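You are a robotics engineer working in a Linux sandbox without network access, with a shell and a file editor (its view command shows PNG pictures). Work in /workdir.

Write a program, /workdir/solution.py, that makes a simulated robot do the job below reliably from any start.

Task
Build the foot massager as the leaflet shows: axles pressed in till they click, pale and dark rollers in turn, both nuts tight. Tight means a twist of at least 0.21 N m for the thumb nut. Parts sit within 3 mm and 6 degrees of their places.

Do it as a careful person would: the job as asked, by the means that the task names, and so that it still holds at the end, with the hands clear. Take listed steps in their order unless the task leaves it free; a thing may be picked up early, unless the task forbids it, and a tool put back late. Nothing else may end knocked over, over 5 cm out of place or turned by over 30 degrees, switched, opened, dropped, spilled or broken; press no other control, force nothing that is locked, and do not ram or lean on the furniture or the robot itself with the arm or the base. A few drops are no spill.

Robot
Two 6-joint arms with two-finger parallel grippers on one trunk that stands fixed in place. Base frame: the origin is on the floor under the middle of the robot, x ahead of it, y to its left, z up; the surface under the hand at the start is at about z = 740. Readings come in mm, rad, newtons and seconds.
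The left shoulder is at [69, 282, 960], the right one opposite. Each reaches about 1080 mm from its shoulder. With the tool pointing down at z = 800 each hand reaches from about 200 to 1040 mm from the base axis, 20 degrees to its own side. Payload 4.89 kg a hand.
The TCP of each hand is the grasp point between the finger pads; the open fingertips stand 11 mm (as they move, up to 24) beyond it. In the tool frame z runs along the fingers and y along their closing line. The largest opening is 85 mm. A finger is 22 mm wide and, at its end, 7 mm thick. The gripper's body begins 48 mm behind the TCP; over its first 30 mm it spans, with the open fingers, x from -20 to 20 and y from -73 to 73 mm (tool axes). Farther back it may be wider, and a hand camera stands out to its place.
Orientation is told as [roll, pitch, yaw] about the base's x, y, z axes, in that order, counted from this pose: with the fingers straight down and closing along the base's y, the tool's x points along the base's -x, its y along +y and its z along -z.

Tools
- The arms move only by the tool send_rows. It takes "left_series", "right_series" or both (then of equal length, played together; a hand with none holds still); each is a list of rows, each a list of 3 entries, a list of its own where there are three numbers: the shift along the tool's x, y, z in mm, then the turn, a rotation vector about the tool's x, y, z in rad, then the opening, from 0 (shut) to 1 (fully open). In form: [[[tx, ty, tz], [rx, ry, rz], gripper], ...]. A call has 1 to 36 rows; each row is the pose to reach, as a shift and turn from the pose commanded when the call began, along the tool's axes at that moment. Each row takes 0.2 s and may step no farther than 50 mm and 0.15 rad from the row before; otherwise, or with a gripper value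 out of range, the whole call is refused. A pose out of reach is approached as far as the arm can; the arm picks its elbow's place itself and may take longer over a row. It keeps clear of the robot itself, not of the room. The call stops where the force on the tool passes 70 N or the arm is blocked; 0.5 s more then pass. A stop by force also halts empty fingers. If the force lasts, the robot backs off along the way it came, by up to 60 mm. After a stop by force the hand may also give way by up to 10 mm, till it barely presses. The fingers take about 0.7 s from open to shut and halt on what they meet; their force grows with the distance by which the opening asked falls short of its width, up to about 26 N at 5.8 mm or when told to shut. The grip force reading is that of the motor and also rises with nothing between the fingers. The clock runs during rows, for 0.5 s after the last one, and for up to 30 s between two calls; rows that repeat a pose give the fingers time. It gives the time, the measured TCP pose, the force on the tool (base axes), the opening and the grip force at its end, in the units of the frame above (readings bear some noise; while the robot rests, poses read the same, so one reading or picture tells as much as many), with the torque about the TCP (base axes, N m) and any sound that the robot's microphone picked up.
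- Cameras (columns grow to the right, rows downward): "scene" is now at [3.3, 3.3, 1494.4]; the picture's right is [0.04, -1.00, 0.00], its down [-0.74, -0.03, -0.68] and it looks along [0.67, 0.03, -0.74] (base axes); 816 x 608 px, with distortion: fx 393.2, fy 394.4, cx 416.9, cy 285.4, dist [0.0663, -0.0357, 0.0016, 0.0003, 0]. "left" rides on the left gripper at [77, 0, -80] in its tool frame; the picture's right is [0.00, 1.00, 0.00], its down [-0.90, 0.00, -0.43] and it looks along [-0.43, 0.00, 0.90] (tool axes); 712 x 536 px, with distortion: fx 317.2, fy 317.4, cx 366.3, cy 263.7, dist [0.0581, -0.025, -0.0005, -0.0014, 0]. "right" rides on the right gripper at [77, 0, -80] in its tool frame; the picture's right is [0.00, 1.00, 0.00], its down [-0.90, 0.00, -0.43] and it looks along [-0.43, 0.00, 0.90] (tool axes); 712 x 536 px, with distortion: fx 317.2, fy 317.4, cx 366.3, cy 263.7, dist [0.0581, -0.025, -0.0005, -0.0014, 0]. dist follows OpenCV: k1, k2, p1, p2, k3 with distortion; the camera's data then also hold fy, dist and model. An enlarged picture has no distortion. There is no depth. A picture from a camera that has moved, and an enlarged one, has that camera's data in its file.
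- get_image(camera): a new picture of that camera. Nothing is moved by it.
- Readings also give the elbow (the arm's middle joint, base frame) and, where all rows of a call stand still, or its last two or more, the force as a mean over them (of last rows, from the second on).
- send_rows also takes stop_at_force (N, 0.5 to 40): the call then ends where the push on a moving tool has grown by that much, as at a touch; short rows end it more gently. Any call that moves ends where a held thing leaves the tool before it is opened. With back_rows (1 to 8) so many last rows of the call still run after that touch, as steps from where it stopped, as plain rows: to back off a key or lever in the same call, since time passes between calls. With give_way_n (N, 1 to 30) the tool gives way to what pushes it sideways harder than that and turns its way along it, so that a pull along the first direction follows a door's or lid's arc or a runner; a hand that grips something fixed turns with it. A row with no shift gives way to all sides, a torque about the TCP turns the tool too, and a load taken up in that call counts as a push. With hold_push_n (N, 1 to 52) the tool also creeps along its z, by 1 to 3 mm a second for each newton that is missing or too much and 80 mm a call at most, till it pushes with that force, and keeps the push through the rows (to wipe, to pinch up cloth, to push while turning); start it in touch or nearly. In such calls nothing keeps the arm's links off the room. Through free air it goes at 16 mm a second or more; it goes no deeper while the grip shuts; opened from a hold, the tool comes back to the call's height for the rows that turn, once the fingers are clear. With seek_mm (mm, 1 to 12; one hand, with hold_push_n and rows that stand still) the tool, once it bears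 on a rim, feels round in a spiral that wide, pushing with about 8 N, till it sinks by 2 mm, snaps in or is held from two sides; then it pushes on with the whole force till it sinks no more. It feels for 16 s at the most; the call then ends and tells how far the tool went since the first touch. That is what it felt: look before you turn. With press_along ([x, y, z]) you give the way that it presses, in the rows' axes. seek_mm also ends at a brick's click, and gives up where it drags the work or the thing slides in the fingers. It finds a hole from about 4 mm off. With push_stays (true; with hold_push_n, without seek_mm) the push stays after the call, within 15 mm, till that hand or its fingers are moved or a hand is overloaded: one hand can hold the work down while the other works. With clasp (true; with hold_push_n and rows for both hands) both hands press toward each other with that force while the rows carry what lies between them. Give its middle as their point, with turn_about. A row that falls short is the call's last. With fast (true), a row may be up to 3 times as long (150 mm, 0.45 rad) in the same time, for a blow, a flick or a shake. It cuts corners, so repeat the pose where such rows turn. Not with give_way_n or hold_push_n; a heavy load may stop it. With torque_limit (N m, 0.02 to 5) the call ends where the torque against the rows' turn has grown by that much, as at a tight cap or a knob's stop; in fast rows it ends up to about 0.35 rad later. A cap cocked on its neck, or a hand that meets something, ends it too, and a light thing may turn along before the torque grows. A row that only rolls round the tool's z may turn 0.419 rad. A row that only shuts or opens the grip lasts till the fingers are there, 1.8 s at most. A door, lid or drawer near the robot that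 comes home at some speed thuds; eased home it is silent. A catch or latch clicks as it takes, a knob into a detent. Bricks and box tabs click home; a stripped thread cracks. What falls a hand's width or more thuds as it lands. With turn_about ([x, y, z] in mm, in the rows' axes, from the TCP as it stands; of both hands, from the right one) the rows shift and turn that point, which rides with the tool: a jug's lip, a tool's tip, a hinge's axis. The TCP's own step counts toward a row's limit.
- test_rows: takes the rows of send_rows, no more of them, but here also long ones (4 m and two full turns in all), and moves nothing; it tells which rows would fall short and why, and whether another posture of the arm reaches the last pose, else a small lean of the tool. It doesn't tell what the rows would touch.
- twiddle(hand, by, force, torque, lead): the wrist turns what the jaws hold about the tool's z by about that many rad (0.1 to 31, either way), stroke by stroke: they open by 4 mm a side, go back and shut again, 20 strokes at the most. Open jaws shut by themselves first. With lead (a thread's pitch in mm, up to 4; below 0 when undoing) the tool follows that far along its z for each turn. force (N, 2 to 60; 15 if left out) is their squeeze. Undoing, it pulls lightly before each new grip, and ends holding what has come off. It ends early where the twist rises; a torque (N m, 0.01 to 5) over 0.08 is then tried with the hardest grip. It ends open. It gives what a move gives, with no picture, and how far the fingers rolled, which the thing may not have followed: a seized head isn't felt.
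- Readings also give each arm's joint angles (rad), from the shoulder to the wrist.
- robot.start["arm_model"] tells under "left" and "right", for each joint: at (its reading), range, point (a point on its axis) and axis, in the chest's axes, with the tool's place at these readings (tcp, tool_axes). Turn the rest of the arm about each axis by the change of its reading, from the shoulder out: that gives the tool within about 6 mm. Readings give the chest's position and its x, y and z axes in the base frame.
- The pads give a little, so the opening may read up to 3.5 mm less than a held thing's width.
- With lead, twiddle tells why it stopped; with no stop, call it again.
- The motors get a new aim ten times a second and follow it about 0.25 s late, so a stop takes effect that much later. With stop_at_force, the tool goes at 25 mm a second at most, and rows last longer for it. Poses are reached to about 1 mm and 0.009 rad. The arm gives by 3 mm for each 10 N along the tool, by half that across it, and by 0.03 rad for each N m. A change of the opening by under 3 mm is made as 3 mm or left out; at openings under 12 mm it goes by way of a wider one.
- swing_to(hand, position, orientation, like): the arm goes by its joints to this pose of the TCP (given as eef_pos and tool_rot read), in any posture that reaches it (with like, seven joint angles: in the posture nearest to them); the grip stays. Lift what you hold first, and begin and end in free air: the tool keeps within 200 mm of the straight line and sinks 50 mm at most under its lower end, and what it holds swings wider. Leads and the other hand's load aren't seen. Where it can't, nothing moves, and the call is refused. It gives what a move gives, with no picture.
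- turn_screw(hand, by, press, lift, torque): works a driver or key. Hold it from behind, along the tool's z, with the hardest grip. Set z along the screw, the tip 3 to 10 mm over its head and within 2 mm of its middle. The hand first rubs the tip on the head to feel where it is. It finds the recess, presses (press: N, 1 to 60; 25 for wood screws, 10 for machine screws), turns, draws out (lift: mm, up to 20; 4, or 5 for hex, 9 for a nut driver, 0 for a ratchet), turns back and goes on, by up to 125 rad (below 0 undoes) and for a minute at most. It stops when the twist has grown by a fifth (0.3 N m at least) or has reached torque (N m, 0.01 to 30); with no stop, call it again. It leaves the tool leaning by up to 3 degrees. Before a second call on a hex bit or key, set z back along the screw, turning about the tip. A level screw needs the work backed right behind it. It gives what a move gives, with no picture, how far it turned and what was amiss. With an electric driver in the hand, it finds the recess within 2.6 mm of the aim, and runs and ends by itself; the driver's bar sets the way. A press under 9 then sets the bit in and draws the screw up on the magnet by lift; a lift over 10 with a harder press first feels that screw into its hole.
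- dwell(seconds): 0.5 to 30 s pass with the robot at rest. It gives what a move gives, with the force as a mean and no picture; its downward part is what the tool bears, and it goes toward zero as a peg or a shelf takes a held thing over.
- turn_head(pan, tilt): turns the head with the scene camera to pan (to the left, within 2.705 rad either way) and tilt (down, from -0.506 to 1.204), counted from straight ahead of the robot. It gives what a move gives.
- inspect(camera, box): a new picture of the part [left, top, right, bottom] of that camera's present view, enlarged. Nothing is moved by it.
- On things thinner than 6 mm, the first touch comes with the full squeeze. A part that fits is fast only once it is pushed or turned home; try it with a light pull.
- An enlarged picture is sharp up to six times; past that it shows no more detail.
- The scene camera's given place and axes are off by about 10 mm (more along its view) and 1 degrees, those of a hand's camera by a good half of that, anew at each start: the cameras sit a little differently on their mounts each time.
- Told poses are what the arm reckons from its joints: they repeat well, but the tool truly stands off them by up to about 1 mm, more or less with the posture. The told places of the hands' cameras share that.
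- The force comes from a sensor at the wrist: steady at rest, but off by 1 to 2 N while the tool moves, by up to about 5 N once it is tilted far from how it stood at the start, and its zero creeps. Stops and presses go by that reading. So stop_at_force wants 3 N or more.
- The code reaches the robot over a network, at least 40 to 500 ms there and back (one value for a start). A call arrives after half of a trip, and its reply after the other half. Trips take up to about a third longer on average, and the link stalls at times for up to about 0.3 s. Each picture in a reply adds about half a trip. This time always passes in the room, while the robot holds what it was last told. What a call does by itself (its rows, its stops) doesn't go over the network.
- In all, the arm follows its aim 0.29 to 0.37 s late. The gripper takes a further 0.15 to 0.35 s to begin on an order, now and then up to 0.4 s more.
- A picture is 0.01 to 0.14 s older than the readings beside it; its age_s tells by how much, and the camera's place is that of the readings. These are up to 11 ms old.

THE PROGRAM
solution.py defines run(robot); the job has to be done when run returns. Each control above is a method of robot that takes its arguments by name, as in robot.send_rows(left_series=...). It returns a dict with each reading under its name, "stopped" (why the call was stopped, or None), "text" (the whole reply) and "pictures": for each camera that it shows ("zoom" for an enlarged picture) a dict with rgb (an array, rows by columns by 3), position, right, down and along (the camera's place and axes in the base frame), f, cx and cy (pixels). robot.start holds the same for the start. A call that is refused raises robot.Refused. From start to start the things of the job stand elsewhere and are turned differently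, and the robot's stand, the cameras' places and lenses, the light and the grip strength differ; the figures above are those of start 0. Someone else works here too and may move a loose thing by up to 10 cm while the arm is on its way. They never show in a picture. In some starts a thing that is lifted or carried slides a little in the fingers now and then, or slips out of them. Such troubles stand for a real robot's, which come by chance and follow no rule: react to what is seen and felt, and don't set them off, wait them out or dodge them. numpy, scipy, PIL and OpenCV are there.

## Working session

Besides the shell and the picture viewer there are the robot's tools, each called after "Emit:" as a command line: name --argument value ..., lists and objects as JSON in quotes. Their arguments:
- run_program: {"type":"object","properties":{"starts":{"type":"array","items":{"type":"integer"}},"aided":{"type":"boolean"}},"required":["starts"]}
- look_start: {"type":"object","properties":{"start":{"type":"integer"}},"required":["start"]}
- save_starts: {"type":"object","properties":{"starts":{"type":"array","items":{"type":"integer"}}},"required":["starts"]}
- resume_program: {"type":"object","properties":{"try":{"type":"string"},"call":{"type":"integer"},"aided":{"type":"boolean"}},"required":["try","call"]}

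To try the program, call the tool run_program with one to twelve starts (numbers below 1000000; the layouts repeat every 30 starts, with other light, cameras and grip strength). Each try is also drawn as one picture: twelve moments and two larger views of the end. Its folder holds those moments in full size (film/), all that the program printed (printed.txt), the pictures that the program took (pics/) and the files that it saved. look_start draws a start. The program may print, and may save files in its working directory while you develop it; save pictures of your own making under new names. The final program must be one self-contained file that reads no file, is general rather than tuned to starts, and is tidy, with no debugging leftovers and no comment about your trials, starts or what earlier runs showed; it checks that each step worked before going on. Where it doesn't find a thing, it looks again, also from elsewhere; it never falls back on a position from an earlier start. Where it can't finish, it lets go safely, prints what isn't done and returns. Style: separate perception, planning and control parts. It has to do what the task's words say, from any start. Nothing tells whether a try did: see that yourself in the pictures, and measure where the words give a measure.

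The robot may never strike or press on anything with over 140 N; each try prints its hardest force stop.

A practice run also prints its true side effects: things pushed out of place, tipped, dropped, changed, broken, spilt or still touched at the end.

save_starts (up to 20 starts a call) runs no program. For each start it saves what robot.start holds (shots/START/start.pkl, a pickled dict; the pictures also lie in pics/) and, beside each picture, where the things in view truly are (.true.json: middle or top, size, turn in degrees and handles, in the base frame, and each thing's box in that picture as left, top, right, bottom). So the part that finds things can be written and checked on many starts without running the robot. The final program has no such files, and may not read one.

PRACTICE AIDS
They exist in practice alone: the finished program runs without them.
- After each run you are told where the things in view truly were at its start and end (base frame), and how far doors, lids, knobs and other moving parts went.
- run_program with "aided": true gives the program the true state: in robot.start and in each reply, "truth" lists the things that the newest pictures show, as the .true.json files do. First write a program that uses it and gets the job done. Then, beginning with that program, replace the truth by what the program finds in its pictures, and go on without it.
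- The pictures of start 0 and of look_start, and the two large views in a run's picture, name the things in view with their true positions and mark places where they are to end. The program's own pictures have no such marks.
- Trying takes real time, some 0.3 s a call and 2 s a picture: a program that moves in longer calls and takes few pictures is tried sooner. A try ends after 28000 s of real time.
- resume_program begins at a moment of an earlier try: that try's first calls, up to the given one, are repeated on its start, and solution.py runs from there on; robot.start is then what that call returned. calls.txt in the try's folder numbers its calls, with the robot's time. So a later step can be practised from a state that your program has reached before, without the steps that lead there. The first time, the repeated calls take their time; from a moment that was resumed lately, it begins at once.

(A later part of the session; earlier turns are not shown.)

```bash
cd /workdir; cat dev/p1_geometry.py; cat dev/harness.py
```

```text
"""Builds the foot massager as its leaflet shows.

Order of work: three axles, four layers of pale and dark rollers, two sleeves, the drilled rail, two nuts.
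The file has five parts: geometry and part models, perception, planning, control, and the job itself.
Lengths are in mm, angles in rad, poses in the base frame unless a name says otherwise.
"""

from dataclasses import dataclass, field, replace
from functools import partial
from itertools import combinations, product

import cv2
import numpy as np
from scipy.optimize import least_squares
from scipy.spatial import cKDTree
from scipy.spatial.distance import cdist
from scipy.spatial.transform import Rotation

# ======================================================================================================
# Geometry and part models
# ======================================================================================================

X, Y, Z = np.eye(3)
POINTING_DOWN = np.diag([-1.0, 1.0, -1.0])


def turn(vector):
    return Rotation.from_rotvec(vector).as_matrix()


def turn_vector(matrix):
    return Rotation.from_matrix(matrix).as_rotvec()


def unit(vectors):
    return vectors / np.maximum(np.linalg.norm(vectors, axis=-1, keepdims=True), 1e-9)


def angle_between(a, b):
    return float(np.arctan2(np.linalg.norm(np.cross(a, b)), a @ b))


def swing(a, b):
    """The shortest turn that takes the unit vector a to b."""
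    axis = np.cross(a, b)
    return turn(unit(axis if np.linalg.norm(axis) > 1e-7 else np.cross(a, Y)) * angle_between(a, b))


def wrap(angle):
    return (angle + np.pi) % (2 * np.pi) - np.pi


def lattice(*axes):
    """All combinations of the given values, one to a row."""
    return np.stack(np.meshgrid(*axes, indexing="ij"), -1).reshape(-1, len(axes)).astype(float)


def span(half, step):
    """Evenly spaced values from -half to half, zero among them."""
    count = int(round(half / step))
    return np.arange(-count, count + 1) * step


class Pose:
    """A place p and a set of axes R. `pose @ other` chains poses or carries points."""

    def __init__(self, p=(0.0, 0.0, 0.0), R=np.eye(3)):
        self.p, self.R = np.array(p, float), np.array(R, float)

    def __matmul__(self, other):
        if isinstance(other, Pose):
            return Pose(self.p + self.R @ other.p, self.R @ other.R)
        return np.asarray(other, float) @ self.R.T + self.p

    def inverse(self):
        return Pose(-self.R.T @ self.p, self.R.T)

    def shifted(self, by):
        return Pose(self.p + by, self.R)

    def at_height(self, z):
        return Pose((*self.p[:2], z), self.R)

    def backed(self, by):
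        return self.shifted(-by * self.axis)

    @property
    def axis(self):
        return self.R[:, 2]

    @property
    def heading(self):
        return float(np.arctan2(self.R[1, 0], self.R[0, 0]))

    @property
    def tilt(self):
        return angle_between(self.axis, Z)


@dataclass
class Shape:
    """What a camera can see of a part. Every round feature runs along the part's z, in its plane y = 0.

    edges: rows of point, outward direction, the normals of the two faces that meet there, and +1 where the
           picture is known to get brighter outward (else 0)
    walls: (x, radius, bottom, top) of the cylinders whose contours show
    posts: (x, radius, bottom, top) of the cylinders that fill space
    slabs: (half length, half width, bottom, top) of the boxes that fill space
    """
    edges: np.ndarray = field(default_factory=lambda: np.zeros((0, 13)))
    walls: tuple = ()
    posts: tuple = ()
    slabs: tuple = ()

    def __add__(self, other):
        return Shape(np.vstack([self.edges, other.edges]), self.walls + other.walls,
                     self.posts + other.posts, self.slabs + other.slabs)

    def at(self, x=0.0, z=0.0):
        """The same shape, moved within its own frame."""
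        edges = self.edges.copy()
        edges[:, :3] += (x, 0.0, z)
        walls, posts = (tuple((c + x, r, low + z, high + z) for c, r, low, high in group)
                        for group in (self.walls, self.posts))
        return Shape(edges, walls, posts, tuple((a, b, low + z, high + z) for a, b, low, high in self.slabs))

    def unseen(self):
        """The same shape as something that only hides others."""
        return Shape(posts=self.posts, slabs=self.slabs)

    def pieces(self):
        """Points on the surface, one array for each convex piece."""
        pieces = []
        for x, radius, low, high in self.posts:
            a, z = lattice(np.linspace(0, 2 * np.pi, 6 + int(radius), endpoint=False),
                           np.linspace(low, high, 2 + int((high - low) / 8))).T
            pieces.append(np.column_stack([x + radius * np.cos(a), radius * np.sin(a), z]))
        for length, width, low, high in self.slabs:
            pieces.append(lattice(np.linspace(-length, length, 40), np.linspace(-width, width, 7), (low, high)))
        return pieces

    def surface(self):
        return np.vstack(self.pieces())

    def outline(self, eye):
        """The edges that show from a point: their points, outward directions, tangents and signs."""
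        point, outward, face_a, face_b, sign = np.split(self.edges, [3, 6, 9, 12], axis=1)
        sight = unit(eye - point)
        facing = np.maximum((sight * face_a).sum(1), (sight * face_b).sum(1)) > 0.1
        rows = [np.hstack([point, outward, np.cross(Z, outward), sign])[facing]]
        for x, radius, low, high in self.walls:
            distance = np.hypot(eye[0] - x, eye[1])
            if distance < 1.5 * radius:
                continue
            heights = np.linspace(low, high, 3 + int((high - low) / 6))
            for side in (-1, 1):
                a = np.arctan2(eye[1], eye[0] - x) + side * np.arccos(radius / distance)
                out = np.array([np.cos(a), np.sin(a), 0.0])
                rows.append([[*(x * X + radius * out + z * Z), *out, *Z, 0.0] for z in heights])
        rows = np.vstack(rows)
        rows = rows[~self._hidden(rows[:, :3], eye)]
        return rows[:, :3], rows[:, 3:6], rows[:, 6:9], rows[:, 9]

    def _hidden(self, points, eye):
        """Which points have some of the shape's own bulk between them and the eye."""
        rays = eye - points + 1e-9

        def within(k, low, high):
            return np.sort([(low - points[:, k]) / rays[:, k], (high - points[:, k]) / rays[:, k]], axis=0)

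        def crossed(*stretches):
            enter, leave = np.array(stretches).transpose(1, 0, 2)
            return np.maximum(enter.max(0), 0.0) < np.minimum(leave.min(0), 1.0)

        hidden = np.zeros(len(points), bool)
        for x, radius, low, high in self.posts:
            offset, flat = points[:, :2] - (x, 0.0), rays[:, :2]
            a, b = (flat ** 2).sum(1), (offset * flat).sum(1)
            root = np.sqrt(np.maximum(b * b - a * ((offset ** 2).sum(1) - (radius - 0.4) ** 2), 0.0))
            rim = min(1.3, (high - low) / 3)
            hidden |= crossed([(-b - root) / a, (-b + root) / a], within(2, low + rim, high - rim))
        for length, width, low, high in self.slabs:
            hidden |= crossed(within(0, 0.4 - length, length - 0.4), within(1, 0.4 - width, width - 0.4),
                              within(2, low + 0.4, high - 0.4))
        return hidden


FLAT, SIDE, BEVEL, SINK = (0.0, 1.0), (1.0, 0.0), (0.707, 0.707), (-0.707, 0.707)   # (radial, axial) normals


def ring(radius, height, face_a=FLAT, face_b=FLAT, sign=0.0):
    """A circular edge. Below the part's middle its faces are taken to look downward."""
    a = np.linspace(0, 2 * np.pi, int(16 + 1.3 * radius), endpoint=False)
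    out = np.column_stack([np.cos(a), np.sin(a), 0 * a])
    faces = [radial * out + np.copysign(axial, height) * Z for radial, axial in (face_a, face_b)]
    return Shape(np.column_stack([radius * out + height * Z, out, *faces, np.full(len(a), sign)]))


def both_ends(*rings):
    return sum((ring(radius, side * height, *rest) for radius, height, *rest in rings for side in (1, -1)), Shape())


def cylinder(radius, low, high):
    body = ((0.0, radius, low, high),)
    return Shape(walls=body, posts=body)


def slab(length, width, height):
    """A box with its origin in the middle of its top face; the edges of that face show."""
    rows = []
    for out, along, reach, half in ((Y, X, width, length), (X, Y, length, width)):
        for side, s in lattice((-1, 1), span(half - 4, 6)):
            rows.append([*(side * reach * out + s * along), *(side * out), *Z, *Z, 0.0])
    return Shape(np.array(rows), slabs=((length, width, -height, 0.0),))


@dataclass(eq=False)
class Kind:
    """A kind of turned part; its origin is halfway along its axis."""
    name: str
    shape: Shape
    length: float
    width: float
    count: int
    reversible: bool

    @property
    def slender(self):
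        return self.length > 3 * self.width


ROLLER_BORE = ((6.6, 10.8, SINK, SINK, 1.0), (7.8, 12.0))
PALE = Kind("pale roller", both_ends(*ROLLER_BORE, (18.0, 12.0, FLAT, BEVEL), (21.0, 9.0, BEVEL, SIDE))
            + cylinder(21.0, -9.0, 9.0) + cylinder(18.0, -12.0, 12.0).unseen(), 24.0, 42.0, 6, True)
DARK = Kind("dark roller", both_ends(*ROLLER_BORE, (18.7, 12.0, FLAT, SIDE))
            + cylinder(20.0, -9.0, 9.0) + cylinder(18.7, -12.0, 12.0).unseen(), 24.0, 42.0, 6, True)
SLEEVE = Kind("sleeve", both_ends((4.6, 50.0, SINK, SINK, 1.0), (5.6, 51.0), (9.0, 50.5, BEVEL, SIDE))
              + cylinder(9.0, -51.0, 51.0), 102.0, 18.0, 2, True)
AXLE = Kind("axle", ring(4.0, 62.0, FLAT, BEVEL) + ring(6.0, 60.0, BEVEL, SIDE) + cylinder(6.0, -49.0, 60.0)
            + ring(9.8, 0.0, FLAT, SIDE).at(z=-49.0) + ring(9.8, -52.0, FLAT, SIDE)
            + cylinder(9.8, -52.0, -49.0).unseen() + cylinder(6.0, -62.0, -52.0), 124.0, 12.0, 3, False)
NUT = Kind("nut", both_ends((4.3, 10.0, FLAT, FLAT, 1.0)) + ring(14.0, 10.0, FLAT, BEVEL)
           + ring(11.0, -10.0, FLAT, SIDE) + ring(15.6, -4.0, FLAT, SIDE) + cylinder(15.8, -4.0, 8.0)
           + cylinder(11.0, -10.0, 10.0).unseen(), 20.0, 32.0, 2, False)
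KINDS = (SLEEVE, DARK, PALE, NUT, AXLE)
STANDS = {SLEEVE: cylinder(4.0, 0.0, 22.0), AXLE: cylinder(11.0, 0.0, 11.0)}    # what they stand on, on the boards

TABLE = 740.0
BOARD = TABLE + 8.0
LEAFLET_WIDTH = 420.0
RAIL_LENGTH, RAIL_WIDTH, RAIL_HEIGHT = 260.0, 52.0, 18.0
AXLE_SEATS, ROD_SEATS = (-52.0, 0.0, 52.0), (-108.0, 108.0)

# Heights over the top face of the rod rail.
AXLE_STUB, AXLE_COLLAR = 10.0, 3.0
AXLE_TOP, ROD_TOP = AXLE.length - AXLE_STUB, 134.0
COVER_TOP = SLEEVE.length + RAIL_HEIGHT

RAIL = slab(RAIL_LENGTH / 2, RAIL_WIDTH / 2, RAIL_HEIGHT)
ROD = ring(3.0, ROD_TOP, FLAT, BEVEL) + cylinder(4.0, 0.0, ROD_TOP - 1.0)
ROD_RAIL_HOLES = tuple((x, 6.0) for x in AXLE_SEATS)
DRILLED_RAIL_HOLES = tuple((x, 6.7) for x in AXLE_SEATS) + tuple((x, 4.7) for x in ROD_SEATS)


def hole(radius):
    return ring(radius, 0.0, sign=1.0)


ROD_RAIL = sum([hole(r).at(x) for x, r in ROD_RAIL_HOLES] + [ROD.at(x) for x in ROD_SEATS], RAIL)
DRILLED_RAIL = sum((hole(r).at(x) for x, r in DRILLED_RAIL_HOLES), RAIL)
COVER = Kind("drilled rail", DRILLED_RAIL.at(z=RAIL_HEIGHT / 2), RAIL_HEIGHT, RAIL_WIDTH, 1, True)


@dataclass(eq=False)
class Part:
    kind: Kind
    pose: Pose

    def surface(self):
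        return self.pose @ self.kind.shape.surface()


@dataclass(frozen=True)
class Seat:
    """Where a part belongs: its origin's place along the rod rail and over that rail's top face."""
    kind: Kind
    x: float
    z: float

    @property
    def shape(self):
        return self.kind.shape.at(self.x, self.z)

    @property
    def pose(self):
        return Pose((self.x, 0.0, self.z))

    @property
    def stroke(self):
        """How far the part travels from meeting its hole, axle or rod until it is seated."""
        mouth = {AXLE: 0.0, PALE: AXLE_TOP, DARK: AXLE_TOP}.get(self.kind, ROD_TOP)
        return mouth - (self.z - self.kind.length / 2)

    def __str__(self):
        side = "middle" if self.x == 0 else "left" if self.x > 0 else "right"
        layer = f" of layer {int(self.z // PALE.length) + 1}" if self.kind in (PALE, DARK) else ""
        return self.kind.name if self.kind is COVER else f"{side} {self.kind.name}{layer}"


def leaflet_steps():
    """The seats in the order in which the leaflet fills them."""
    seats = [Seat(AXLE, x, AXLE.length / 2 - AXLE_STUB) for x in AXLE_SEATS]
    for layer in range(4):
        for column, x in enumerate(AXLE_SEATS):
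            seats.append(Seat((PALE, DARK)[(layer + column) % 2], x, AXLE_COLLAR + (layer + 0.5) * PALE.length))
    seats += [Seat(SLEEVE, x, SLEEVE.length / 2) for x in ROD_SEATS]
    seats.append(Seat(COVER, 0.0, COVER_TOP - RAIL_HEIGHT / 2))
    return seats + [Seat(NUT, x, COVER_TOP + NUT.length / 2) for x in ROD_SEATS]


FULL_OPENING = 85.0
PALM = -48.0


def fingertip(opening):
    """How far the fingertips stand beyond the TCP; they swing back on their links as the jaws open."""
    return 24.5 - 54.0 * (1 - np.sqrt(1 - (opening / 114.3 - 0.087) ** 2))


def gripper_boxes(opening):
    """The gripper as boxes in the tool frame, each a pair of opposite corners; the fingers' boxes come first."""
    gap, tip = opening / 2, fingertip(opening)
    finger = [((-11, gap, tip - 9), (11, gap + 8, tip)),
              ((-11, gap, tip - 38), (11, gap + 15, tip - 9)),
              ((-15, gap, tip - 48), (15, gap + 30, tip - 36)),
              ((-20, min(gap, 20), PALM), (20, 55 + gap * 0.42, min(tip - 48, -34)))]
    mirrored = [((a[0], -b[1], a[2]), (b[0], -a[1], b[2])) for a, b in finger]
    body = [((-20, -73, -78), (20, 73, PALM)), ((-40, -55, -260), (40, 55, -78)),
            ((-62, -20, -133), (-35, 20, -89)), ((35, -17, -120), (101, 17, -71))]
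    return np.array(finger + mirrored + body, float)


def gripper_points(opening):
    """Points on the gripper in the tool frame, one array for each of its boxes."""
    return [lattice(*np.linspace(low, high, 3).T) for low, high in gripper_boxes(opening)]


def tool_axes(yaw, axis=-Z):
    """The tool's axes when it points along `axis`; at yaw 0 its camera is on the side of the robot."""
    return swing(-Z, axis) @ turn(Z * yaw) @ POINTING_DOWN


LEFT, RIGHT = 1, -1
WRIST_RADIUS = 50.0
ARM_LENGTH = 808.0


def shoulder(side):
    return np.array([60.0, side * 420.0, 960.0])


def arm_plane(side, tool):
    """The point where an arm's last two joints meet, and the heading of the plane in which that arm folds."""
    wrist = tool.backed(242.0).p
    dx, dy, _ = wrist - shoulder(side)
    return wrist, np.arctan2(dy, dx) + side * np.arcsin(133.0 / max(np.hypot(dx, dy), 133.0))


def wrist_balls(side, tool):
    """Centres of balls of WRIST_RADIUS that fill an arm's wrist."""
    wrist, heading = arm_plane(side, tool)
    across = turn(Z * heading) @ Y
    back = unit(np.cross(across, tool.axis))
    return wrist + np.array([(0, 0), (60, 0), (115, 0), (100, 65), (100, 130)]) @ [back, side * across]


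def within_reach(side, tool):
    """The same pose, drawn in toward the shoulder if the arm is too short for it."""
    wrist, heading = arm_plane(side, tool)
    ahead = turn(Z * heading) @ X
    stretch = wrist + 100.0 * unit(np.cross(np.cross(Z, ahead), tool.axis)) - shoulder(side)
    return tool.shifted(-max(0.0, stretch @ ahead - np.sqrt(max(ARM_LENGTH ** 2 - stretch[2] ** 2, 0.0))) * ahead)


def tool_yaw(side, tool):
    """The tool's yaw, counted so that the wrist's dead angle is never crossed between two values."""
    heading = arm_plane(side, tool)[1]
    return heading + wrap(Pose(R=swing(tool.axis, -Z) @ tool.R @ POINTING_DOWN).heading - heading)


# ---------------------------------------------------------------- development harness (not in the final file)
import pickle, os, time, traceback, functools
np.set_printoptions(precision=2, suppress=True, linewidth=200)
class Stop(Exception): pass
LOG = None
def log(*a):
    print(*a, file=LOG, flush=True)
class Spy:
    def __init__(s, robot, n=0):
        s._r, s.n, s.start, s.Refused, s.t = robot, n, robot.start, robot.Refused, 0
    def __getattr__(s, name):
        f = getattr(s._r, name)
        def call(**k):
            r = f(**k); s.n += 1
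            h = 'left' if 'left_series' in k or k.get('hand') == 'left' else 'right'
            if 'time' in r:
                s.t = r['time']
                opts = {a: b for a, b in k.items() if 'series' not in a and a != 'hand'}
                extra = {a: b for a, b in r.items() if not any(w in a for w in ('left', 'right', 'chest', 'head', 'text', 'time', 'stopped', 'pictures'))}
                log(f"  #{s.n} {s.t} {name[:4]} {h[0]} n{len(k.get(h + '_series', []))}", opts or '', r[h + '_eef_pos'], r[h + '_tool_rot'], 'F', r[h + '_wrist_force'], 'M', r[h + '_moment'][2], 'w', r[h + '_width'], r[h + '_gripper_force'],
                    (r['stopped'] or '').replace('the force on the tool changed by as much as was asked; the commanded pose now lies on the row\'s line, as far along as the tool got', 'TOUCH'), extra or '')
            elif name == 'test_rows' and 'every row is in reach' not in r: log(f'  #{s.n} test', r['text'][:150])
            return r
        return call
def _spy_fn(name, fmt):
    f = globals()[name]
    def g(*a, **k):
        t = time.process_time(); r = f(*a, **k); log(f'    {name} {time.process_time() - t:.1f}s', fmt(r, *a, **k)); return r
    globals()[name] = g
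def _dp(a, b): return f"d{a.p - b.p} r{turn_vector(a.R @ b.R.T) * 1000}" if a is not None else 'None'
_spy_fn('confirm_part', lambda r, part, view: f'{part.kind.name} {part.pose.p} t{np.degrees(part.pose.tilt):.0f} ' + _dp(r, part.pose))
_spy_fn('locate_held', lambda r, kind, grip, tool, views: f's{r.support:.2f} v{r.seen:.2f} ' + _dp(tool.inverse() @ r.pose, grip) + f' grip {(tool.inverse() @ r.pose).p}')
_spy_fn('track_assembly', lambda r, built, pose, views: _dp(r, pose) + (f' at {r.p}' if r else ''))
_spy_fn('find_parts', lambda r, kind, searches, up, n, poss: f'{kind.name} up={up} want {n}: ' + str([(p.pose.p.round().tolist(), round(np.degrees(p.pose.tilt))) for p in r]))
_spy_fn('calibrate', lambda r, *a: f'{r[0].p} {r[2]:.2f}')
_spy_fn('plan_placements', lambda r, *a: ' '.join(f'({tool_yaw(a[1], p.seated):.2f} {p.short:.0f} {p.cost:.1f})' for p in r[:3]))
_spy_fn('seated_match', lambda m, seat, built, rail, views: f'{seat} s{m.support:.2f} v{m.seen:.2f} c{colour_share(seat.kind, m.pose, views):.2f} d{m.pose.p - (rail @ seat.pose).p}')
_spy_fn('track_level', lambda m, shape, pose, views, along, across, twist: f'{along:.0f} s{m.support:.2f} v{m.seen:.2f}')
_spy_fn('find_rail', lambda m, shape, views: f's{m.support:.2f} v{m.seen:.2f} {m.pose.p}')
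_look = Arm.look
def _look2(s):
    a = s.aim; v = _look(s); log(f'  #{s.robot.n} look', _dp(s.tool, a)); SHOTS.append((s.robot.n, v.told.p, s.tool.p, s.tool.R)); return v
SHOTS = []
Arm.look = _look2
_init = Setback.__init__
def _init2(s, *a): log('!! SETBACK', *a); _init(s, *a)
Setback.__init__ = _init2
KIND_BY_NAME = {k.name: k for k in KINDS + (COVER,)}
class _P(pickle.Pickler):
    def persistent_id(s, o):
        if isinstance(o, Kind): return ('kind', o.name)
        if isinstance(o, Spy): return ('robot', '')
        if isinstance(o, type) and globals().get(o.__name__) is o and o.__module__ == Pose.__module__: return ('class', o.__name__)
class _U(pickle.Unpickler):
    robot = None
    def persistent_load(s, pid): return KIND_BY_NAME[pid[1]] if pid[0] == 'kind' else globals()[pid[1]] if pid[0] == 'class' else s.robot
def checkpoint(job):
    os.makedirs('state', exist_ok=True)
    with open(f'state/{job.robot.n}.pkl', 'wb') as f: _P(f).dump(job)
def restore(path, robot=None):
    u = _U(open(path, 'rb')); u.robot = robot; return u.load()
_fill = Job.fill
def _fill2(s, seat):
    log(f'== {seat} (call {s.robot.n}, t {s.robot.t})'); checkpoint(s); return _fill(s, seat)
Job.fill = _fill2
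_recover = Job.recover
def _recover2(s, seat):
    log(f'== recover {seat} (call {s.robot.n}, t {s.robot.t})'); checkpoint(s); return _recover(s, seat)
Job.recover = _recover2
_tighten = Job.tighten
def _tighten2(s, seat):
    log(f'== tighten {seat} (call {s.robot.n}, t {s.robot.t})'); checkpoint(s); return _tighten(s, seat)
Job.tighten = _tighten2
def run(robot):
    global LOG
    LOG = open('log.txt', 'w')
    if RESUME:
        spy = Spy(robot, RESUME[1]); job = restore(f'/workdir/runs/{RESUME[0]}/state/{RESUME[1]}.pkl', spy)
    else:
        spy = Spy(robot); job = Job(spy)
    try:
        main(job)
    except Stop:
        checkpoint(job); print('stopped at call', spy.n)
    except Exception:
        checkpoint(job); log(traceback.format_exc()); print(traceback.format_exc()[-300:], 'call', spy.n)
    import resource; log('== END rss', resource.getrusage(0).ru_maxrss // 1024, 'cpu', time.process_time())
```

```bash
cd /workdir; sed -n 1,330p dev/p2_perception.py
```

```text
# ======================================================================================================
# Perception
# ======================================================================================================

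class Camera:
    """The projection that goes with a picture."""

    def __init__(self, picture, correction=Pose()):
        axes = np.column_stack([picture[name] for name in ("right", "down", "along")])
        self.told = Pose(picture["position"], Rotation.from_matrix(axes).as_matrix())
        self.pose = self.told @ correction
        self.focal = np.array([picture["f"], picture.get("fy", picture["f"])])
        self.centre = np.array([picture["cx"], picture["cy"]])
        self.dist = np.array(picture.get("dist", np.zeros(5)), float)
        self.size = np.array(picture["rgb"].shape[1::-1])

    def project(self, points):
        local = (np.asarray(points) - self.pose.p) @ self.pose.R
        depth = np.maximum(local[..., 2], 1e-3)
        x, y = np.clip(local[..., 0] / depth, -20, 20), np.clip(local[..., 1] / depth, -20, 20)
        if self.dist.any():
            k1, k2, p1, p2, k3 = self.dist
            r2 = np.minimum(x * x + y * y, 2.5)
            gain = 1 + r2 * (k1 + r2 * (k2 + r2 * k3))
            x, y = (x * gain + 2 * p1 * x * y + p2 * (r2 + 2 * x * x),
                    y * gain + 2 * p2 * x * y + p1 * (r2 + 2 * y * y))
        return np.stack([x, y], -1) * self.focal + self.centre

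    def rays(self, pixels):
        matrix = np.array([[self.focal[0], 0, self.centre[0]], [0, self.focal[1], self.centre[1]], [0, 0, 1]])
        flat = cv2.undistortPoints(np.asarray(pixels, float).reshape(-1, 1, 2), matrix, self.dist)[:, 0]
        return unit(np.column_stack([flat, np.ones(len(flat))]) @ self.pose.R.T)

    def pixels_per_mm(self, point):
        return self.focal[0] / max((point - self.pose.p) @ self.pose.axis, 30.0)


class View(Camera):
    """A picture with its projection, and a mask of the pixels that nothing is known to cover."""

    DIRECTIONS = 8

    def __init__(self, picture, correction=Pose()):
        super().__init__(picture, correction)
        self.rgb = np.ascontiguousarray(picture["rgb"])
        self.smooth = cv2.GaussianBlur(self.rgb.astype(np.float32), (0, 0), 0.7)
        self.free = np.zeros(self.rgb.shape[:2], np.uint8)
        self.free[3:-3, 3:-3] = 1
        self._edge_maps, self._colour_maps = {}, {}

    def cover(self, pieces):
        """Marks convex things, each given by points on it, as standing in the way."""
        for points in pieces:
            points = points[(points - self.pose.p) @ self.pose.axis > 10]
            if len(points) > 2:
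                hull = cv2.convexHull(self.project(points).round().astype(np.int32))
                cv2.fillConvexPoly(self.free, hull, 0)
                cv2.polylines(self.free, [hull], True, 0, 3)

    def cells(self, pixels, shrink=1):
        """Row and column indices of pixels, held inside a picture that is `shrink` times smaller."""
        index = np.clip((pixels + 0.5) / shrink, 0, self.size // shrink - 1).astype(int)
        return index[..., 1], index[..., 0]

    def shows(self, points):
        return self.free[self.cells(self.project(points))] > 0

    def outline(self, shape, pose):
        """A shape's visible edges: points, pixels, picture normals, signs, and pixels moved per mm in space."""
        points, outward, tangent, sign = shape.outline(pose.inverse() @ self.pose.p)
        points = pose @ points
        pixels = self.project(points)
        slope = np.stack([self.project(points + 0.05 * axis) - pixels for axis in np.eye(3)], -1) / 0.05
        along, out = (np.einsum("nij,nj->ni", slope, v @ pose.R.T) for v in (tangent, outward))
        normal = unit(along[:, ::-1] * (1, -1))
        normal *= np.where((normal * out).sum(1) < 0, -1, 1)[:, None]
        return points, pixels, normal, sign, np.einsum("ni,nij->nj", normal, slope)

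    def crossings(self, pixels, normal, sign, reach):
        """The picture's edges along each normal, up to `reach` pixels away: their offsets and strengths."""
        steps = span(reach + 1.5, 0.5)
        profile = 0.0
        for aside in (-1.2, 0.0, 1.2):
            line = (pixels + aside * normal[:, ::-1] * (1, -1))[:, None] + steps[:, None] * normal[:, None]
            profile = profile + cv2.remap(self.smooth, line.astype(np.float32), None, cv2.INTER_LINEAR,
                                          borderMode=cv2.BORDER_REPLICATE) / 3
        change = profile[:, 2:] - profile[:, :-2]
        size = np.sqrt((change ** 2).mean(2)) * (sign[:, None] * change.sum(2) >= 0)
        before, here, after = size[:, :-2], size[:, 1:-1], size[:, 2:]
        peak = (here > before) & (here >= after)
        offset = steps[2:-2] + peak * 0.25 * (after - before) / np.maximum(2 * here - before - after, 1e-6)
        return offset, peak * edge_strength(here, profile[:, 2:-2].mean(2))

    def edge_maps(self, shrink):
        """For each direction, how well an edge across it lies near each pixel of the shrunken picture."""
        if shrink not in self._edge_maps:
            width, height = self.size // shrink
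            small = cv2.resize(self.smooth[:height * shrink, :width * shrink], (width, height),
                               interpolation=cv2.INTER_AREA)
            gx, gy = (cv2.Sobel(small, cv2.CV_32F, dx, 1 - dx) / 8 for dx in (1, 0))
            xx, xy, yy = ((a * b).mean(2) for a, b in ((gx, gx), (gx, gy), (gy, gy)))
            strength = edge_strength(np.sqrt(xx + yy) / 1.5, small.mean(2))
            facing = np.arctan2(2 * xy, xx - yy) / 2
            maps = np.array([cv2.GaussianBlur(strength * np.cos(facing - k * np.pi / self.DIRECTIONS) ** 8, (0, 0), 0.8)
                             for k in range(self.DIRECTIONS)])
            self._edge_maps[shrink] = (maps - 0.5 * np.roll(maps, self.DIRECTIONS // 2, 0)).astype(np.float16)
        return self._edge_maps[shrink]

    def colour_map(self, kind):
        """Where the picture has the colour of a kind of part, or of the bare table (kind None)."""
        if not self._colour_maps:
            self._colour_maps = classify_colours(self.smooth, self.free)
        return self._colour_maps[kind]


def edge_strength(change, brightness):
    contrast = (change / (brightness + 40.0)) ** 2
    return contrast / (contrast + 0.014 ** 2)


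def classify_colours(rgb, free):
    """Masks of the parts' colours, after balancing the picture on the grey table."""
    top = rgb.max(2)
    grey = (free > 0) & (top > 90) & (rgb.min(2) > 0.72 * top)
    red, green, blue = np.moveaxis(rgb / (np.median(rgb[grey], 0) if grey.any() else 160.0), 2, 0)
    light = (red + green + blue) / 3
    warmth = (red - blue) / np.maximum(red, 0.05)
    yellow = (green - blue) / np.maximum(red - blue, 0.02)
    wood = (warmth > 0.14) & (yellow > 0.4) & (yellow < 0.75) & (light > 0.4)
    glint = (light > 1.42) | (rgb[..., 1] > 232)
    masks = {None: (warmth < 0.12) & (light > 0.5),
             SLEEVE: light < 0.42,
             NUT: ((warmth > 0.15) & (yellow > 0.65)) | ((warmth > 0.56) & (yellow > 0.42)) | glint,
             DARK: (warmth > 0.1) & (yellow < 0.42) & (light < 0.85),
             PALE: (warmth > 0.12) & (warmth < 0.36) & (yellow > 0.55) & (yellow < 0.7) & (light > 0.8),
             AXLE: wood, COVER: wood}
    return {kind: mask.astype(np.uint8) for kind, mask in masks.items()}


def scan(shape, axes, places, views, tolerance):
    """How well the shape, with these axes, matches the views' edges at each of some nearby places."""
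    middle = Pose(places.mean(0), axes)
    total, seen, wanted = np.zeros(len(places)), np.zeros(len(places)), 0
    for view in views:
        points, _, normal, _, _ = view.outline(shape, middle)
        stride = 1 + len(points) // 90
        points, normal = points[::stride], normal[::stride]
        shrink = max(1, round(view.pixels_per_mm(middle.p) * tolerance / 1.5))
        direction = np.round(np.arctan2(normal[:, 1], normal[:, 0]) / np.pi * View.DIRECTIONS).astype(int)
        pixels = view.project((places - middle.p)[:, None] + points)
        free = view.free[view.cells(pixels)]
        match = view.edge_maps(shrink)[(direction % View.DIRECTIONS, *view.cells(pixels, shrink))]
        total += (match * free).sum(1, dtype=float)
        seen += free.sum(1)
        wanted = max(wanted, len(points))
    return total / (seen + 0.3 * wanted + 1)


def best_match(shape, candidates, views, tolerance):
    """The best of some candidates, each a set of axes with its places."""
    scores = [scan(shape, axes, places, views, tolerance) for axes, places in candidates]
    best = int(np.argmax([score.max() for score in scores]))
    return Pose(candidates[best][1][np.argmax(scores[best])], candidates[best][0])


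@dataclass
class Match:
    pose: Pose
    support: float      # the share of the visible outline that lies on edges of the pictures
    seen: float         # the share of the outline that was in sight, in the best of the views


def fit(shape, start, views, spread, reach=3.0, axes=np.eye(3), expected=None):
    """Pulls a shape's outline onto the edges of the views.

    `spread` tells how far the pose is likely to lie from `expected` (or from `start`): three shifts and
    three turns along `axes`. `reach` is how far from the outline edges are looked for.
    """
    expected = start if expected is None else expected
    frame = np.kron(np.eye(2), axes)
    stiffness = frame @ np.diag(1.0 / np.square(spread)) @ frame.T
    pose, support, seen = start, 0.0, 0.0
    for window in (reach, min(reach, 1.5), 0.8):
        terms, seen = [], 0.0
        for view in views:
            points, pixels, normal, sign, slope = view.outline(shape, pose)
            keep = view.free[view.cells(pixels)] > 0
            if keep.sum() < 8:
                continue
            seen = max(seen, keep.mean())
            scale = np.linalg.norm(slope[keep], axis=1, keepdims=True)
            push = slope[keep] / scale
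            offset, strength = view.crossings(pixels[keep], normal[keep], sign[keep],
                                              max(2.5, window * np.median(scale)))
            terms.append((np.hstack([push, np.cross(points[keep] - pose.p, push)]), offset / scale, strength,
                          0.7 / scale, min(1.0, 30.0 / keep.sum())))
        if not terms:
            return Match(start, 0.0, 0.0)
        prior = np.r_[expected.p - pose.p, turn_vector(expected.R @ pose.R.T)]
        step = np.zeros(6)
        for blur in np.geomspace(window / 2, window / 5, 6):
            matrix, vector, hits = stiffness.copy(), stiffness @ prior, []
            for jacobian, offset, strength, grain, share in terms:
                width, miss = np.maximum(blur, grain), offset - (jacobian @ step)[:, None]
                pull = strength * np.exp(-0.5 * (miss / width) ** 2)
                total = pull.sum(1) + 1e-9
                weight = share * total / (total + 0.3) / np.maximum(width[:, 0], 0.25) ** 2
                matrix += (jacobian.T * weight) @ jacobian
                vector += jacobian.T @ (weight * (pull * offset).sum(1) / total)
                hits.append((strength * (np.abs(miss) < np.maximum(1.3 * grain, 0.4))).max(1))
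            step = np.linalg.solve(matrix, vector)
        pose = Pose(pose.p + step[:3], turn(step[3:]) @ pose.R)
        support = float(np.concatenate(hits).mean())
    return Match(pose, support, seen)


def colour_share(kind, pose, views):
    """The share of a part's visible bulk that has its colour."""
    points = pose @ (kind.shape.surface() * (0.7, 0.7, 0.9))
    samples = np.concatenate([view.colour_map(kind)[view.cells(view.project(points))][view.shows(points)]
                              for view in views])
    return float(samples.mean()) if len(samples) else 0.0


# ---------------------------------------------------------------------------------------------- the rails

LEVEL = (30.0, 30.0, 1.0, 0.002, 0.002, 0.3)      # spread of something that stands flat at a known height


def dark_spots(view, height, radius):
    """Places on a level plane where the view shows a round dark spot of about that radius."""
    xs, ys = np.arange(250.0, 1100.0), np.arange(-700.0, 700.0)
    pixels = view.project(lattice(xs, ys, [height])).reshape(len(xs), len(ys), 2).astype(np.float32)
    plan = np.log(cv2.remap(view.smooth.mean(2), pixels, None, cv2.INTER_LINEAR) + 20.0)
    size = 2 * int(radius * 1.8) + 1
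    depth = cv2.morphologyEx(plan, cv2.MORPH_BLACKHAT, cv2.getStructuringElement(cv2.MORPH_ELLIPSE, (size, size)))
    mask = (depth > 0.35) & (view.free[view.cells(pixels)] > 0)
    _, _, stats, centres = cv2.connectedComponentsWithStats(mask.astype(np.uint8))
    sides, area = stats[:, 2:4], stats[:, 4]
    is_round = (sides.min(1) > radius) & (sides.max(1) < 3 * radius) & (area > 0.55 * sides.prod(1))
    return centres[is_round][:, ::-1] + (xs[0], ys[0])


def find_rail(shape, views):
    """Looks for a rail anywhere in the views, going by pairs of holes one seat apart."""
    height, pitch = TABLE + RAIL_HEIGHT, AXLE_SEATS[2]
    best = Match(Pose(), 0.0, 0.0)
    for view in views:
        spots = dark_spots(view, height, 6.0)
        for a, b in lattice(range(len(spots)), range(len(spots))).astype(int):
            line = spots[b] - spots[a]
            if abs(np.linalg.norm(line) - pitch) < 5.0:
                guess = Pose([*spots[a], height], turn(Z * np.arctan2(line[1], line[0])))
                match = fit(shape, guess, [view], (30, 30, 8, 0.01, 0.01, 0.3))
                if match.seen > 0.5 and match.support * holes_agree(shape, match.pose, view) > best.support:
                    best = Match(match.pose, match.support * holes_agree(shape, match.pose, view), match.seen)
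    return best


def holes_agree(shape, pose, view):
    """1 if the rail's ends look as that shape has them, bored through or not; else a half."""
    ends = pose @ [(x, y, 0.0) for x in ROD_SEATS for y in (0.0, 12.0, -12.0)]
    tone = view.smooth[view.cells(view.project(ends))].mean(1).reshape(2, 3)
    bored = (tone[:, 0] < 0.55 * tone[:, 1:].mean(1))[view.shows(ends[::3])]
    return 1.0 if len(bored) and bored.all() == (shape is DRILLED_RAIL) else 0.5


def track_level(shape, pose, views, along, across, twist):
    """Finds a rail that stands flat again, up to these shifts and this twist from where it was."""
    step = max(1.0, across / 30)
    places = pose @ lattice(span(along, step), span(across, step), [0.0])
    candidates = [(turn(Z * a) @ pose.R, places) for a in span(twist, step / 100)]
    return fit(shape, best_match(shape, candidates, views, max(step, 1.2)), views, LEVEL, reach=step + 1.0)


def sight_holes(views, rails):
    """The rails' holes that show clearly, each as (view, index of the rail, place along it, pixel)."""
    sightings = []
    for view in views:
        for index, (shape, holes, rough) in enumerate(rails):
            near = track_level(shape, rough, [view], 24.0, 24.0, 0.05)
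            pose = fit(shape, near.pose, [view], (30, 30, 8, 0.01, 0.01, 0.3)).pose
            for x, radius in holes:
                match = fit(hole(radius), pose @ Pose(x * X), [view], (3, 3, 0.01, 1e-4, 1e-4, 1e-4), reach=2.0)
                if match.seen == 1.0 and match.support > 0.75:
                    sightings.append((view, index, x, view.project(match.pose.p)))
    return sightings


def calibrate(views, rails):
    """Finds how a hand camera really sits on its mount, from views of the rails' holes, and corrects the views.

    `rails` lists (shape, holes, rough pose). Returns the correction, the rails' poses and the misfit in pixels.
    """
    sightings = sight_holes(views, rails)

    def unpack(values):
        height = TABLE + RAIL_HEIGHT + values[6]
        return (Pose(values[:3], turn(values[3:6])),
                [Pose([x, y, height], turn(Z * heading)) for x, y, heading in values[7:].reshape(-1, 3)])

    def misfit(values):
        correction, poses = unpack(values)
        for view in views:
            view.pose = view.told @ correction
        errors = [view.project(poses[index] @ (x * X)) - pixel for view, index, x, pixel in sightings]
        return np.concatenate(errors + [0.1 * values[:7] / (8, 8, 8, 0.02, 0.02, 0.02, 0.5)])

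    guess = np.r_[np.zeros(7), np.ravel([(*rough.p[:2], rough.heading) for _, _, rough in rails])]
    result = least_squares(misfit, guess, loss="soft_l1", f_scale=0.3, x_scale="jac")
    errors = misfit(result.x)[:-7]
    covered = all(sum(view is s[0] for s in sightings) >= 3 for view in views)
    return *unpack(result.x), float(np.percentile(np.abs(errors), 85)) if covered else np.inf


# ---------------------------------------------------------------------------------------- the loose parts

def resting_axes(kind, upright):
    """The ways in which a kind of part is looked for: standing, or else also leaning, lying and upside down."""
    ways = [np.eye(3)]
    tilts = () if upright else (22, 45, 90) if kind.reversible else (22, 45, 90, 135, 158, 180)
    for tilt in np.radians(tilts):
        circle = np.pi if kind.reversible and tilt > 1.5 else 2 * np.pi
        count = max(1, round(circle * np.sin(tilt) * kind.width / 9))
        ways += [turn(Z * a) @ turn(Y * tilt) for a in np.linspace(0, circle, count, endpoint=False)]
    return ways
```

```bash
cd /workdir; sed -n 331,600p dev/p2_perception.py
```

```text
def coloured(kind, places, views):
    """Which places have the kind's colour about them in most of the views that show them."""
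    votes, seen = np.zeros(len(places)), np.zeros(len(places))
    for view in views:
        size = max(3, int(0.7 * kind.width * view.pixels_per_mm(places.mean(0))))
        share = cv2.blur(view.colour_map(kind).astype(np.float32), (size, size))
        cells = view.cells(view.project(places))
        votes += (share[cells] > 0.25) & (view.free[cells] > 0)
        seen += view.free[cells]
    return (votes >= 2) & (votes >= 0.65 * seen)


def guess_resting(kind, views, spots, upright, wanted):
    """Scored poses over the given spots at which the views look most like that kind of part at rest."""
    surface, gates = kind.shape.surface(), {}
    for axes in resting_axes(kind, upright):
        for floor in (BOARD, TABLE) if upright else (BOARD, TABLE, TABLE + RAIL_HEIGHT):
            height = floor - (surface @ axes[2]).min()
            level = round(height / 4)
            if level not in gates:
                gates[level] = spots[coloured(kind, np.insert(spots, 2, height, axis=1), views)]
            tiles = (gates[level] // 160) @ (100, 1)
            for tile in np.unique(tiles):
                places = np.insert(gates[level][tiles == tile], 2, height, axis=1)
                scores = scan(kind.shape, axes, places, views, 2.0)
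                for _ in range(wanted):
                    best = int(np.argmax(scores))
                    yield scores[best], Pose(places[best], axes)
                    scores[np.linalg.norm(places - places[best], axis=1) < kind.width] = 0.0


def flanks(kind, view):
    """The straight edges that may be a slender part's flank: the rays to their ends, and the way to its axis."""
    lines = cv2.createLineSegmentDetector().detect(cv2.cvtColor(view.rgb, cv2.COLOR_RGB2GRAY))[0]
    for ends in () if lines is None else lines.reshape(-1, 2, 2):
        if np.linalg.norm(ends[1] - ends[0]) > 22.0:
            rays = view.rays(ends)
            for inward in np.outer((1, -1), unit(np.cross(*rays))):
                inside = view.pose.p + 300.0 * np.linspace(*rays, 9) + 3.5 * inward
                if (view.shows(inside) * view.colour_map(kind)[view.cells(view.project(inside))]).mean() > 0.7:
                    yield view.pose.p, rays, inward


def guess_slender(kind, views):
    """Scored poses of a slender part that may lie any way, from flanks that show in two views."""
    half, tried = kind.length / 2, set()
    for first, second in combinations([list(flanks(kind, view)) for view in views], 2):
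        for pair in product(first, second):
            normals = [inward for _, _, inward in pair]
            axis = np.cross(*normals)
            if np.linalg.norm(axis) < 0.25:
                continue
            axis = unit(axis * np.sign(axis.sum()))
            foot = np.linalg.solve(normals + [axis], [inward @ eye + kind.width / 2 for eye, _, inward in pair] + [0])
            ends = np.sort([np.cross(eye - foot, rays) @ inward / (np.cross(axis, rays) @ inward)
                            for eye, rays, inward in pair])
            middles = foot + np.arange(ends.max() - half - 4.0, ends.min() + half + 4.0, 2.0)[:, None] * axis
            middles = middles[np.abs(middles[:, 2] - half * abs(axis[2]) - TABLE - 15.0) < 18.0]
            cell = (*np.round(middles[len(middles) // 2:][:1].ravel() / 3), *np.round(axis * 30))
            if len(middles) and ends[:, 1].min() - ends[:, 0].max() > 12.0 and cell not in tried:
                tried.add(cell)
                for axes in (swing(Z, axis), swing(Z, -axis))[:1 if kind.reversible else 2]:
                    scores = scan(kind.shape, axes, middles, views, 2.0)
                    yield scores.max(), Pose(middles[np.argmax(scores)], axes)


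def is_there(kind, match, views):
    return match.support > 0.55 and match.seen > 0.4 and colour_share(kind, match.pose, views) > 0.25


def resting_pose(kind, pose):
    """The same part in axes whose y is level; one that stands all but straight is taken to stand straight."""
    axis = -pose.axis if kind.reversible and pose.axis[2] < 0 else pose.axis
    tilt = angle_between(axis, Z)
    if np.sin(tilt) < (0.035 if kind.slender else 0.09):
        tilt = np.pi * round(tilt / np.pi)
    return Pose(pose.p, turn(Z * np.arctan2(axis[1], axis[0])) @ turn(Y * tilt))


def find_parts(kind, searches, upright, wanted, possible):
    """At most `wanted` loose parts of a kind; they are then masked in the views.

    Each search is some views with the spots that they cover. `possible` tells whether a part may lie as found.
    """
    tilt, matches = 0.05 if kind.slender else 0.2, []
    for views, spots in searches:
        guesses = (guess_slender(kind, views) if kind.slender and not upright else
                   guess_resting(kind, views, spots, upright, wanted))
        guesses = sorted((guess for guess in guesses if guess[0] > 0.12), key=lambda guess: -guess[0])
        for pose in [pose for _, pose in guesses if possible(Part(kind, pose))][:12 + 6 * wanted]:
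            matches.append((fit(kind.shape, pose, views, (5, 5, 5, tilt, tilt, tilt)), views))
    parts = []
    for match, views in sorted(matches, key=lambda entry: -entry[0].support):
        part = Part(kind, resting_pose(kind, match.pose))
        apart = all(np.linalg.norm(part.pose.p - other.pose.p) > 14.0 for other in parts)
        if len(parts) < wanted and apart and possible(part) and is_there(kind, match, views):
            parts.append(part)
            for view in (view for shots, _ in searches for view in shots):
                view.cover(match.pose @ piece for piece in kind.shape.pieces())
    return parts


def confirm_part(part, view):
    """A loose part's pose as a close view shows it, or None if it is no longer about there."""
    kind, pose = part.kind, part.pose
    flat = np.sin(pose.tilt) < 0.01
    places = pose.p + lattice(span(8.0, 1.0), span(8.0, 1.0), [0.0])
    spread = (5.0, 5.0, 1.0, *[0.005 if flat else 0.04] * 2, 0.04)
    match = fit(kind.shape, best_match(kind.shape, [(pose.R, places)], [view], 1.2), [view], spread, reach=2.0)
    if not is_there(kind, match, [view]):
        return None
    return Pose(match.pose.p, pose.R) if flat and kind is not COVER else match.pose


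def opened(mask, size):
    return cv2.morphologyEx(mask, cv2.MORPH_OPEN, np.ones((size, size)))


def closed(mask, size):
    return cv2.morphologyEx(mask, cv2.MORPH_CLOSE, np.ones((size, size)))


class Ground:
    """A map of the table top that tells bare table from boards."""

    STEP = 4.0

    def __init__(self, middle, views):
        self.xs, self.ys = np.arange(300.0, 1100.0, self.STEP), middle[1] + span(680.0, self.STEP)
        self.spots = lattice(self.xs, self.ys)
        self.seen, self.bare, self.board = np.zeros((3, len(self.spots)), bool)
        self.boards = self.distance = self._image(self.seen)
        grey = opened(self._image(self._poll(views, TABLE, None)[1]), 5)
        patches, _ = cv2.findContours(grey, cv2.RETR_EXTERNAL, cv2.CHAIN_APPROX_SIMPLE)
        corners = np.vstack([patch for patch in patches if cv2.contourArea(patch) > 0.1 * grey.sum()])
        self.table = cv2.fillConvexPoly(np.zeros_like(grey), cv2.convexHull(corners), 1)

    def _poll(self, views, height, kind):
        """Which spots show in any of the views, and which have a kind's colour in most of those that show them."""
        points = np.insert(self.spots, 2, height, axis=1)
        seen = np.array([view.shows(points) for view in views])
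        agree = np.array([view.colour_map(kind)[view.cells(view.project(points))] for view in views]) * seen
        return seen.any(0), agree.sum(0) > 0.6 * seen.sum(0)

    def update(self, views, y_range):
        within = (self.spots[:, 1] >= min(y_range)) & (self.spots[:, 1] <= max(y_range))
        for mask, height, kind in ((self.bare, TABLE, None), (self.board, BOARD, AXLE)):
            seen, agree = self._poll(views, height, kind)
            mask[seen & within] = agree[seen & within]
            self.seen |= seen & within
        self.boards = cv2.dilate(closed(opened(self._image(self.board), 3), 17), np.ones((2, 2)))
        bare = self._image(self.bare)
        clear = closed(bare | (closed(bare, 41) & self._image(~self.seen)), 5) & (1 - self.boards)
        self.distance = cv2.distanceTransform(clear, cv2.DIST_L2, 3) * self.STEP

    def contains(self, points):
        return self.table[self._cells(points)] > 0

    def _cells(self, points):
        index = np.round((points[:, :2] - self.spots[0]) / self.STEP).astype(int)
        return tuple(np.clip(index, 0, (len(self.xs) - 1, len(self.ys) - 1)).T)

    def _image(self, mask):
        return mask.reshape(len(self.xs), len(self.ys)).astype(np.uint8)

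    def floor(self, points):
        """The height of the floor under points."""
        return np.where(self.boards[self._cells(points)], BOARD, TABLE)

    def room(self, points):
        """The distance of points from the nearest board or table edge."""
        return self.distance[self._cells(points)]


def find_leaflet(view_pairs):
    """Points on the leaning leaflet, from print that shows in both pictures of a pair; none if it isn't seen."""
    sift, matcher, cloud = cv2.SIFT_create(1500), cv2.BFMatcher(), [np.zeros((0, 3))]
    for first, second in view_pairs:
        (keys_a, marks_a), (keys_b, marks_b) = (
            sift.detectAndCompute(cv2.cvtColor(v.rgb, cv2.COLOR_RGB2GRAY), v.free) for v in (first, second))
        if min(len(keys_a), len(keys_b)) < 10:
            continue
        pairs = [m for m, rival in matcher.knnMatch(marks_a, marks_b, k=2) if m.distance < 0.8 * rival.distance]
        if not pairs:
            continue
        a, b = first.rays([keys_a[m.queryIdx].pt for m in pairs]), second.rays([keys_b[m.trainIdx].pt for m in pairs])
        base, across = second.pose.p - first.pose.p, np.cross(a, b)
        depth = (np.cross(base, b) * across).sum(1) / np.maximum((across ** 2).sum(1), 1e-9)
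        cloud.append((first.pose.p + depth[:, None] * a)[(np.abs(unit(across) @ base) < 1.5) & (depth > 50)])
    cloud = np.vstack(cloud)
    cloud = cloud[(cloud[:, 2] > TABLE + 15) & (cloud[:, 2] < TABLE + 300)]
    best = (0, None, None)
    for heading, lean in lattice(span(0.6, 0.015), np.arange(0.3, 0.7, 0.02)):
        axes = turn(Z * heading) @ turn(Y * lean)
        depth = np.sort(cloud @ axes[:, 0])
        counts = np.searchsorted(depth, depth + 5.0) - np.arange(len(depth))
        if len(depth) and counts.max() > best[0]:
            best = (counts.max(), axes, depth[np.argmax(counts)] + 2.5)
    count, axes, depth = best
    if count < 20:
        return np.zeros((0, 3))
    across = (cloud @ axes)[np.abs(cloud @ axes[:, 0] - depth) < 2.5, 1]
    foot = (TABLE - depth * axes[2, 0]) / axes[2, 2]
    half = max(np.ptp(across) / 2 + 20.0, LEAFLET_WIDTH - np.ptp(across) / 2)
    centre = (across.min() + across.max()) / 2
    return lattice([depth], centre + span(half, 8.0), foot + np.arange(0, 305, 8.0)) @ axes.T


# ------------------------------------------------------------------------------------------ the held part

def locate_held(kind, grip, tool, views):
    """Measures a part between the fingers. `grip` is its last known pose in the tool frame."""
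    expected = tool @ grip
    down = tool.R.T @ -Z
    slides = lattice(span(4.0, 1.0), [0.0], span(3.0, 1.0))
    slides = np.unique(np.round(np.vstack([slides + s * down * (1, 0, 1) for s in (0.0, 6.0, 12.0)])), axis=0)
    pad = fingertip(kind.width) - 8.0
    reach = max(np.abs(kind.shape.surface()).max(), 20.0)
    candidates = []
    for pitch in span(0.3, 1.5 / reach):
        pose = tool @ Pose(pad * Z, turn(Y * pitch)) @ grip.shifted(-pad * Z)
        candidates.append((pose.R, pose.p + slides @ tool.R.T))
    spread = (4.0, 1.0, 5.0, 0.015, 0.1, 0.015)
    unmoved = fit(kind.shape, expected, views, spread, reach=1.5, axes=tool.R)
    moved = fit(kind.shape, best_match(kind.shape, candidates, views, 1.0), views, spread, reach=1.5, axes=tool.R)
    return moved if moved.support > unmoved.support + 0.02 else unmoved


# ------------------------------------------------------------------------------------------- the assembly

def assembly_shape(built):
    return sum((seat.shape for seat in built), ROD_RAIL)


def track_assembly(built, pose, views):
    """The rod rail's pose, looked for at its last pose, along itself and then all round; None if it doesn't show."""
    whole = assembly_shape(built)
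    rigid = sum((seat.shape if seat.kind in (AXLE, COVER) else seat.shape.unseen() for seat in built), ROD_RAIL)
    start, best = Pose([*pose.p[:2], TABLE + RAIL_HEIGHT], turn(Z * pose.heading)), Match(pose, 0.0, 0.0)
    for along, across, twist in ((4.0, 4.0, 0.03), (110.0, 3.0, 0.02), (20.0, 20.0, 0.15), (120.0, 120.0, 0.7)):
        if across > 4.0 and best.support > 0.76:
            break
        rough = track_level(whole, start, views[:1], along, across, twist)
        match = fit(rigid, rough.pose, views, (0.7, 0.7, 0.5, 0.001, 0.001, 0.005), reach=1.0)
        if rough.support > 0.5 and rough.seen > 0.15 and match.support > best.support + 0.04:
            best = match
    return best.pose if best.support > 0.6 else None


def seated_match(seat, built, rail, views):
    """How the views show a part in its seat, among what else is built. A nut may still be high on its rod."""
    others = assembly_shape([other for other in built if other != seat]).unseen()
    matches = [fit(seat.kind.shape + others.at(-seat.x, -seat.z - lift), rail @ seat.pose.shifted(lift * Z), views,
                   (0.7, 0.7, 1.0, 0.01, 0.01, 0.005), reach=1.5)
               for lift in ((0.0, 2.0, 4.0, 6.0, 8.0) if seat.kind is NUT else (0.0,))]
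    return max(matches, key=lambda match: match.support)


def find_seated(seat, built, rail, views):
    """The pose of the part in a seat, or None if the seat shows empty."""
    match = seated_match(seat, built, rail, views)
    colour = AXLE if seat.kind is PALE else seat.kind       # in the stack's shade a pale roller is just wood
    filled = match.support > 0.47 and match.seen > 0.3 and colour_share(colour, match.pose, views) > 0.25
    return match.pose if filled else None
```

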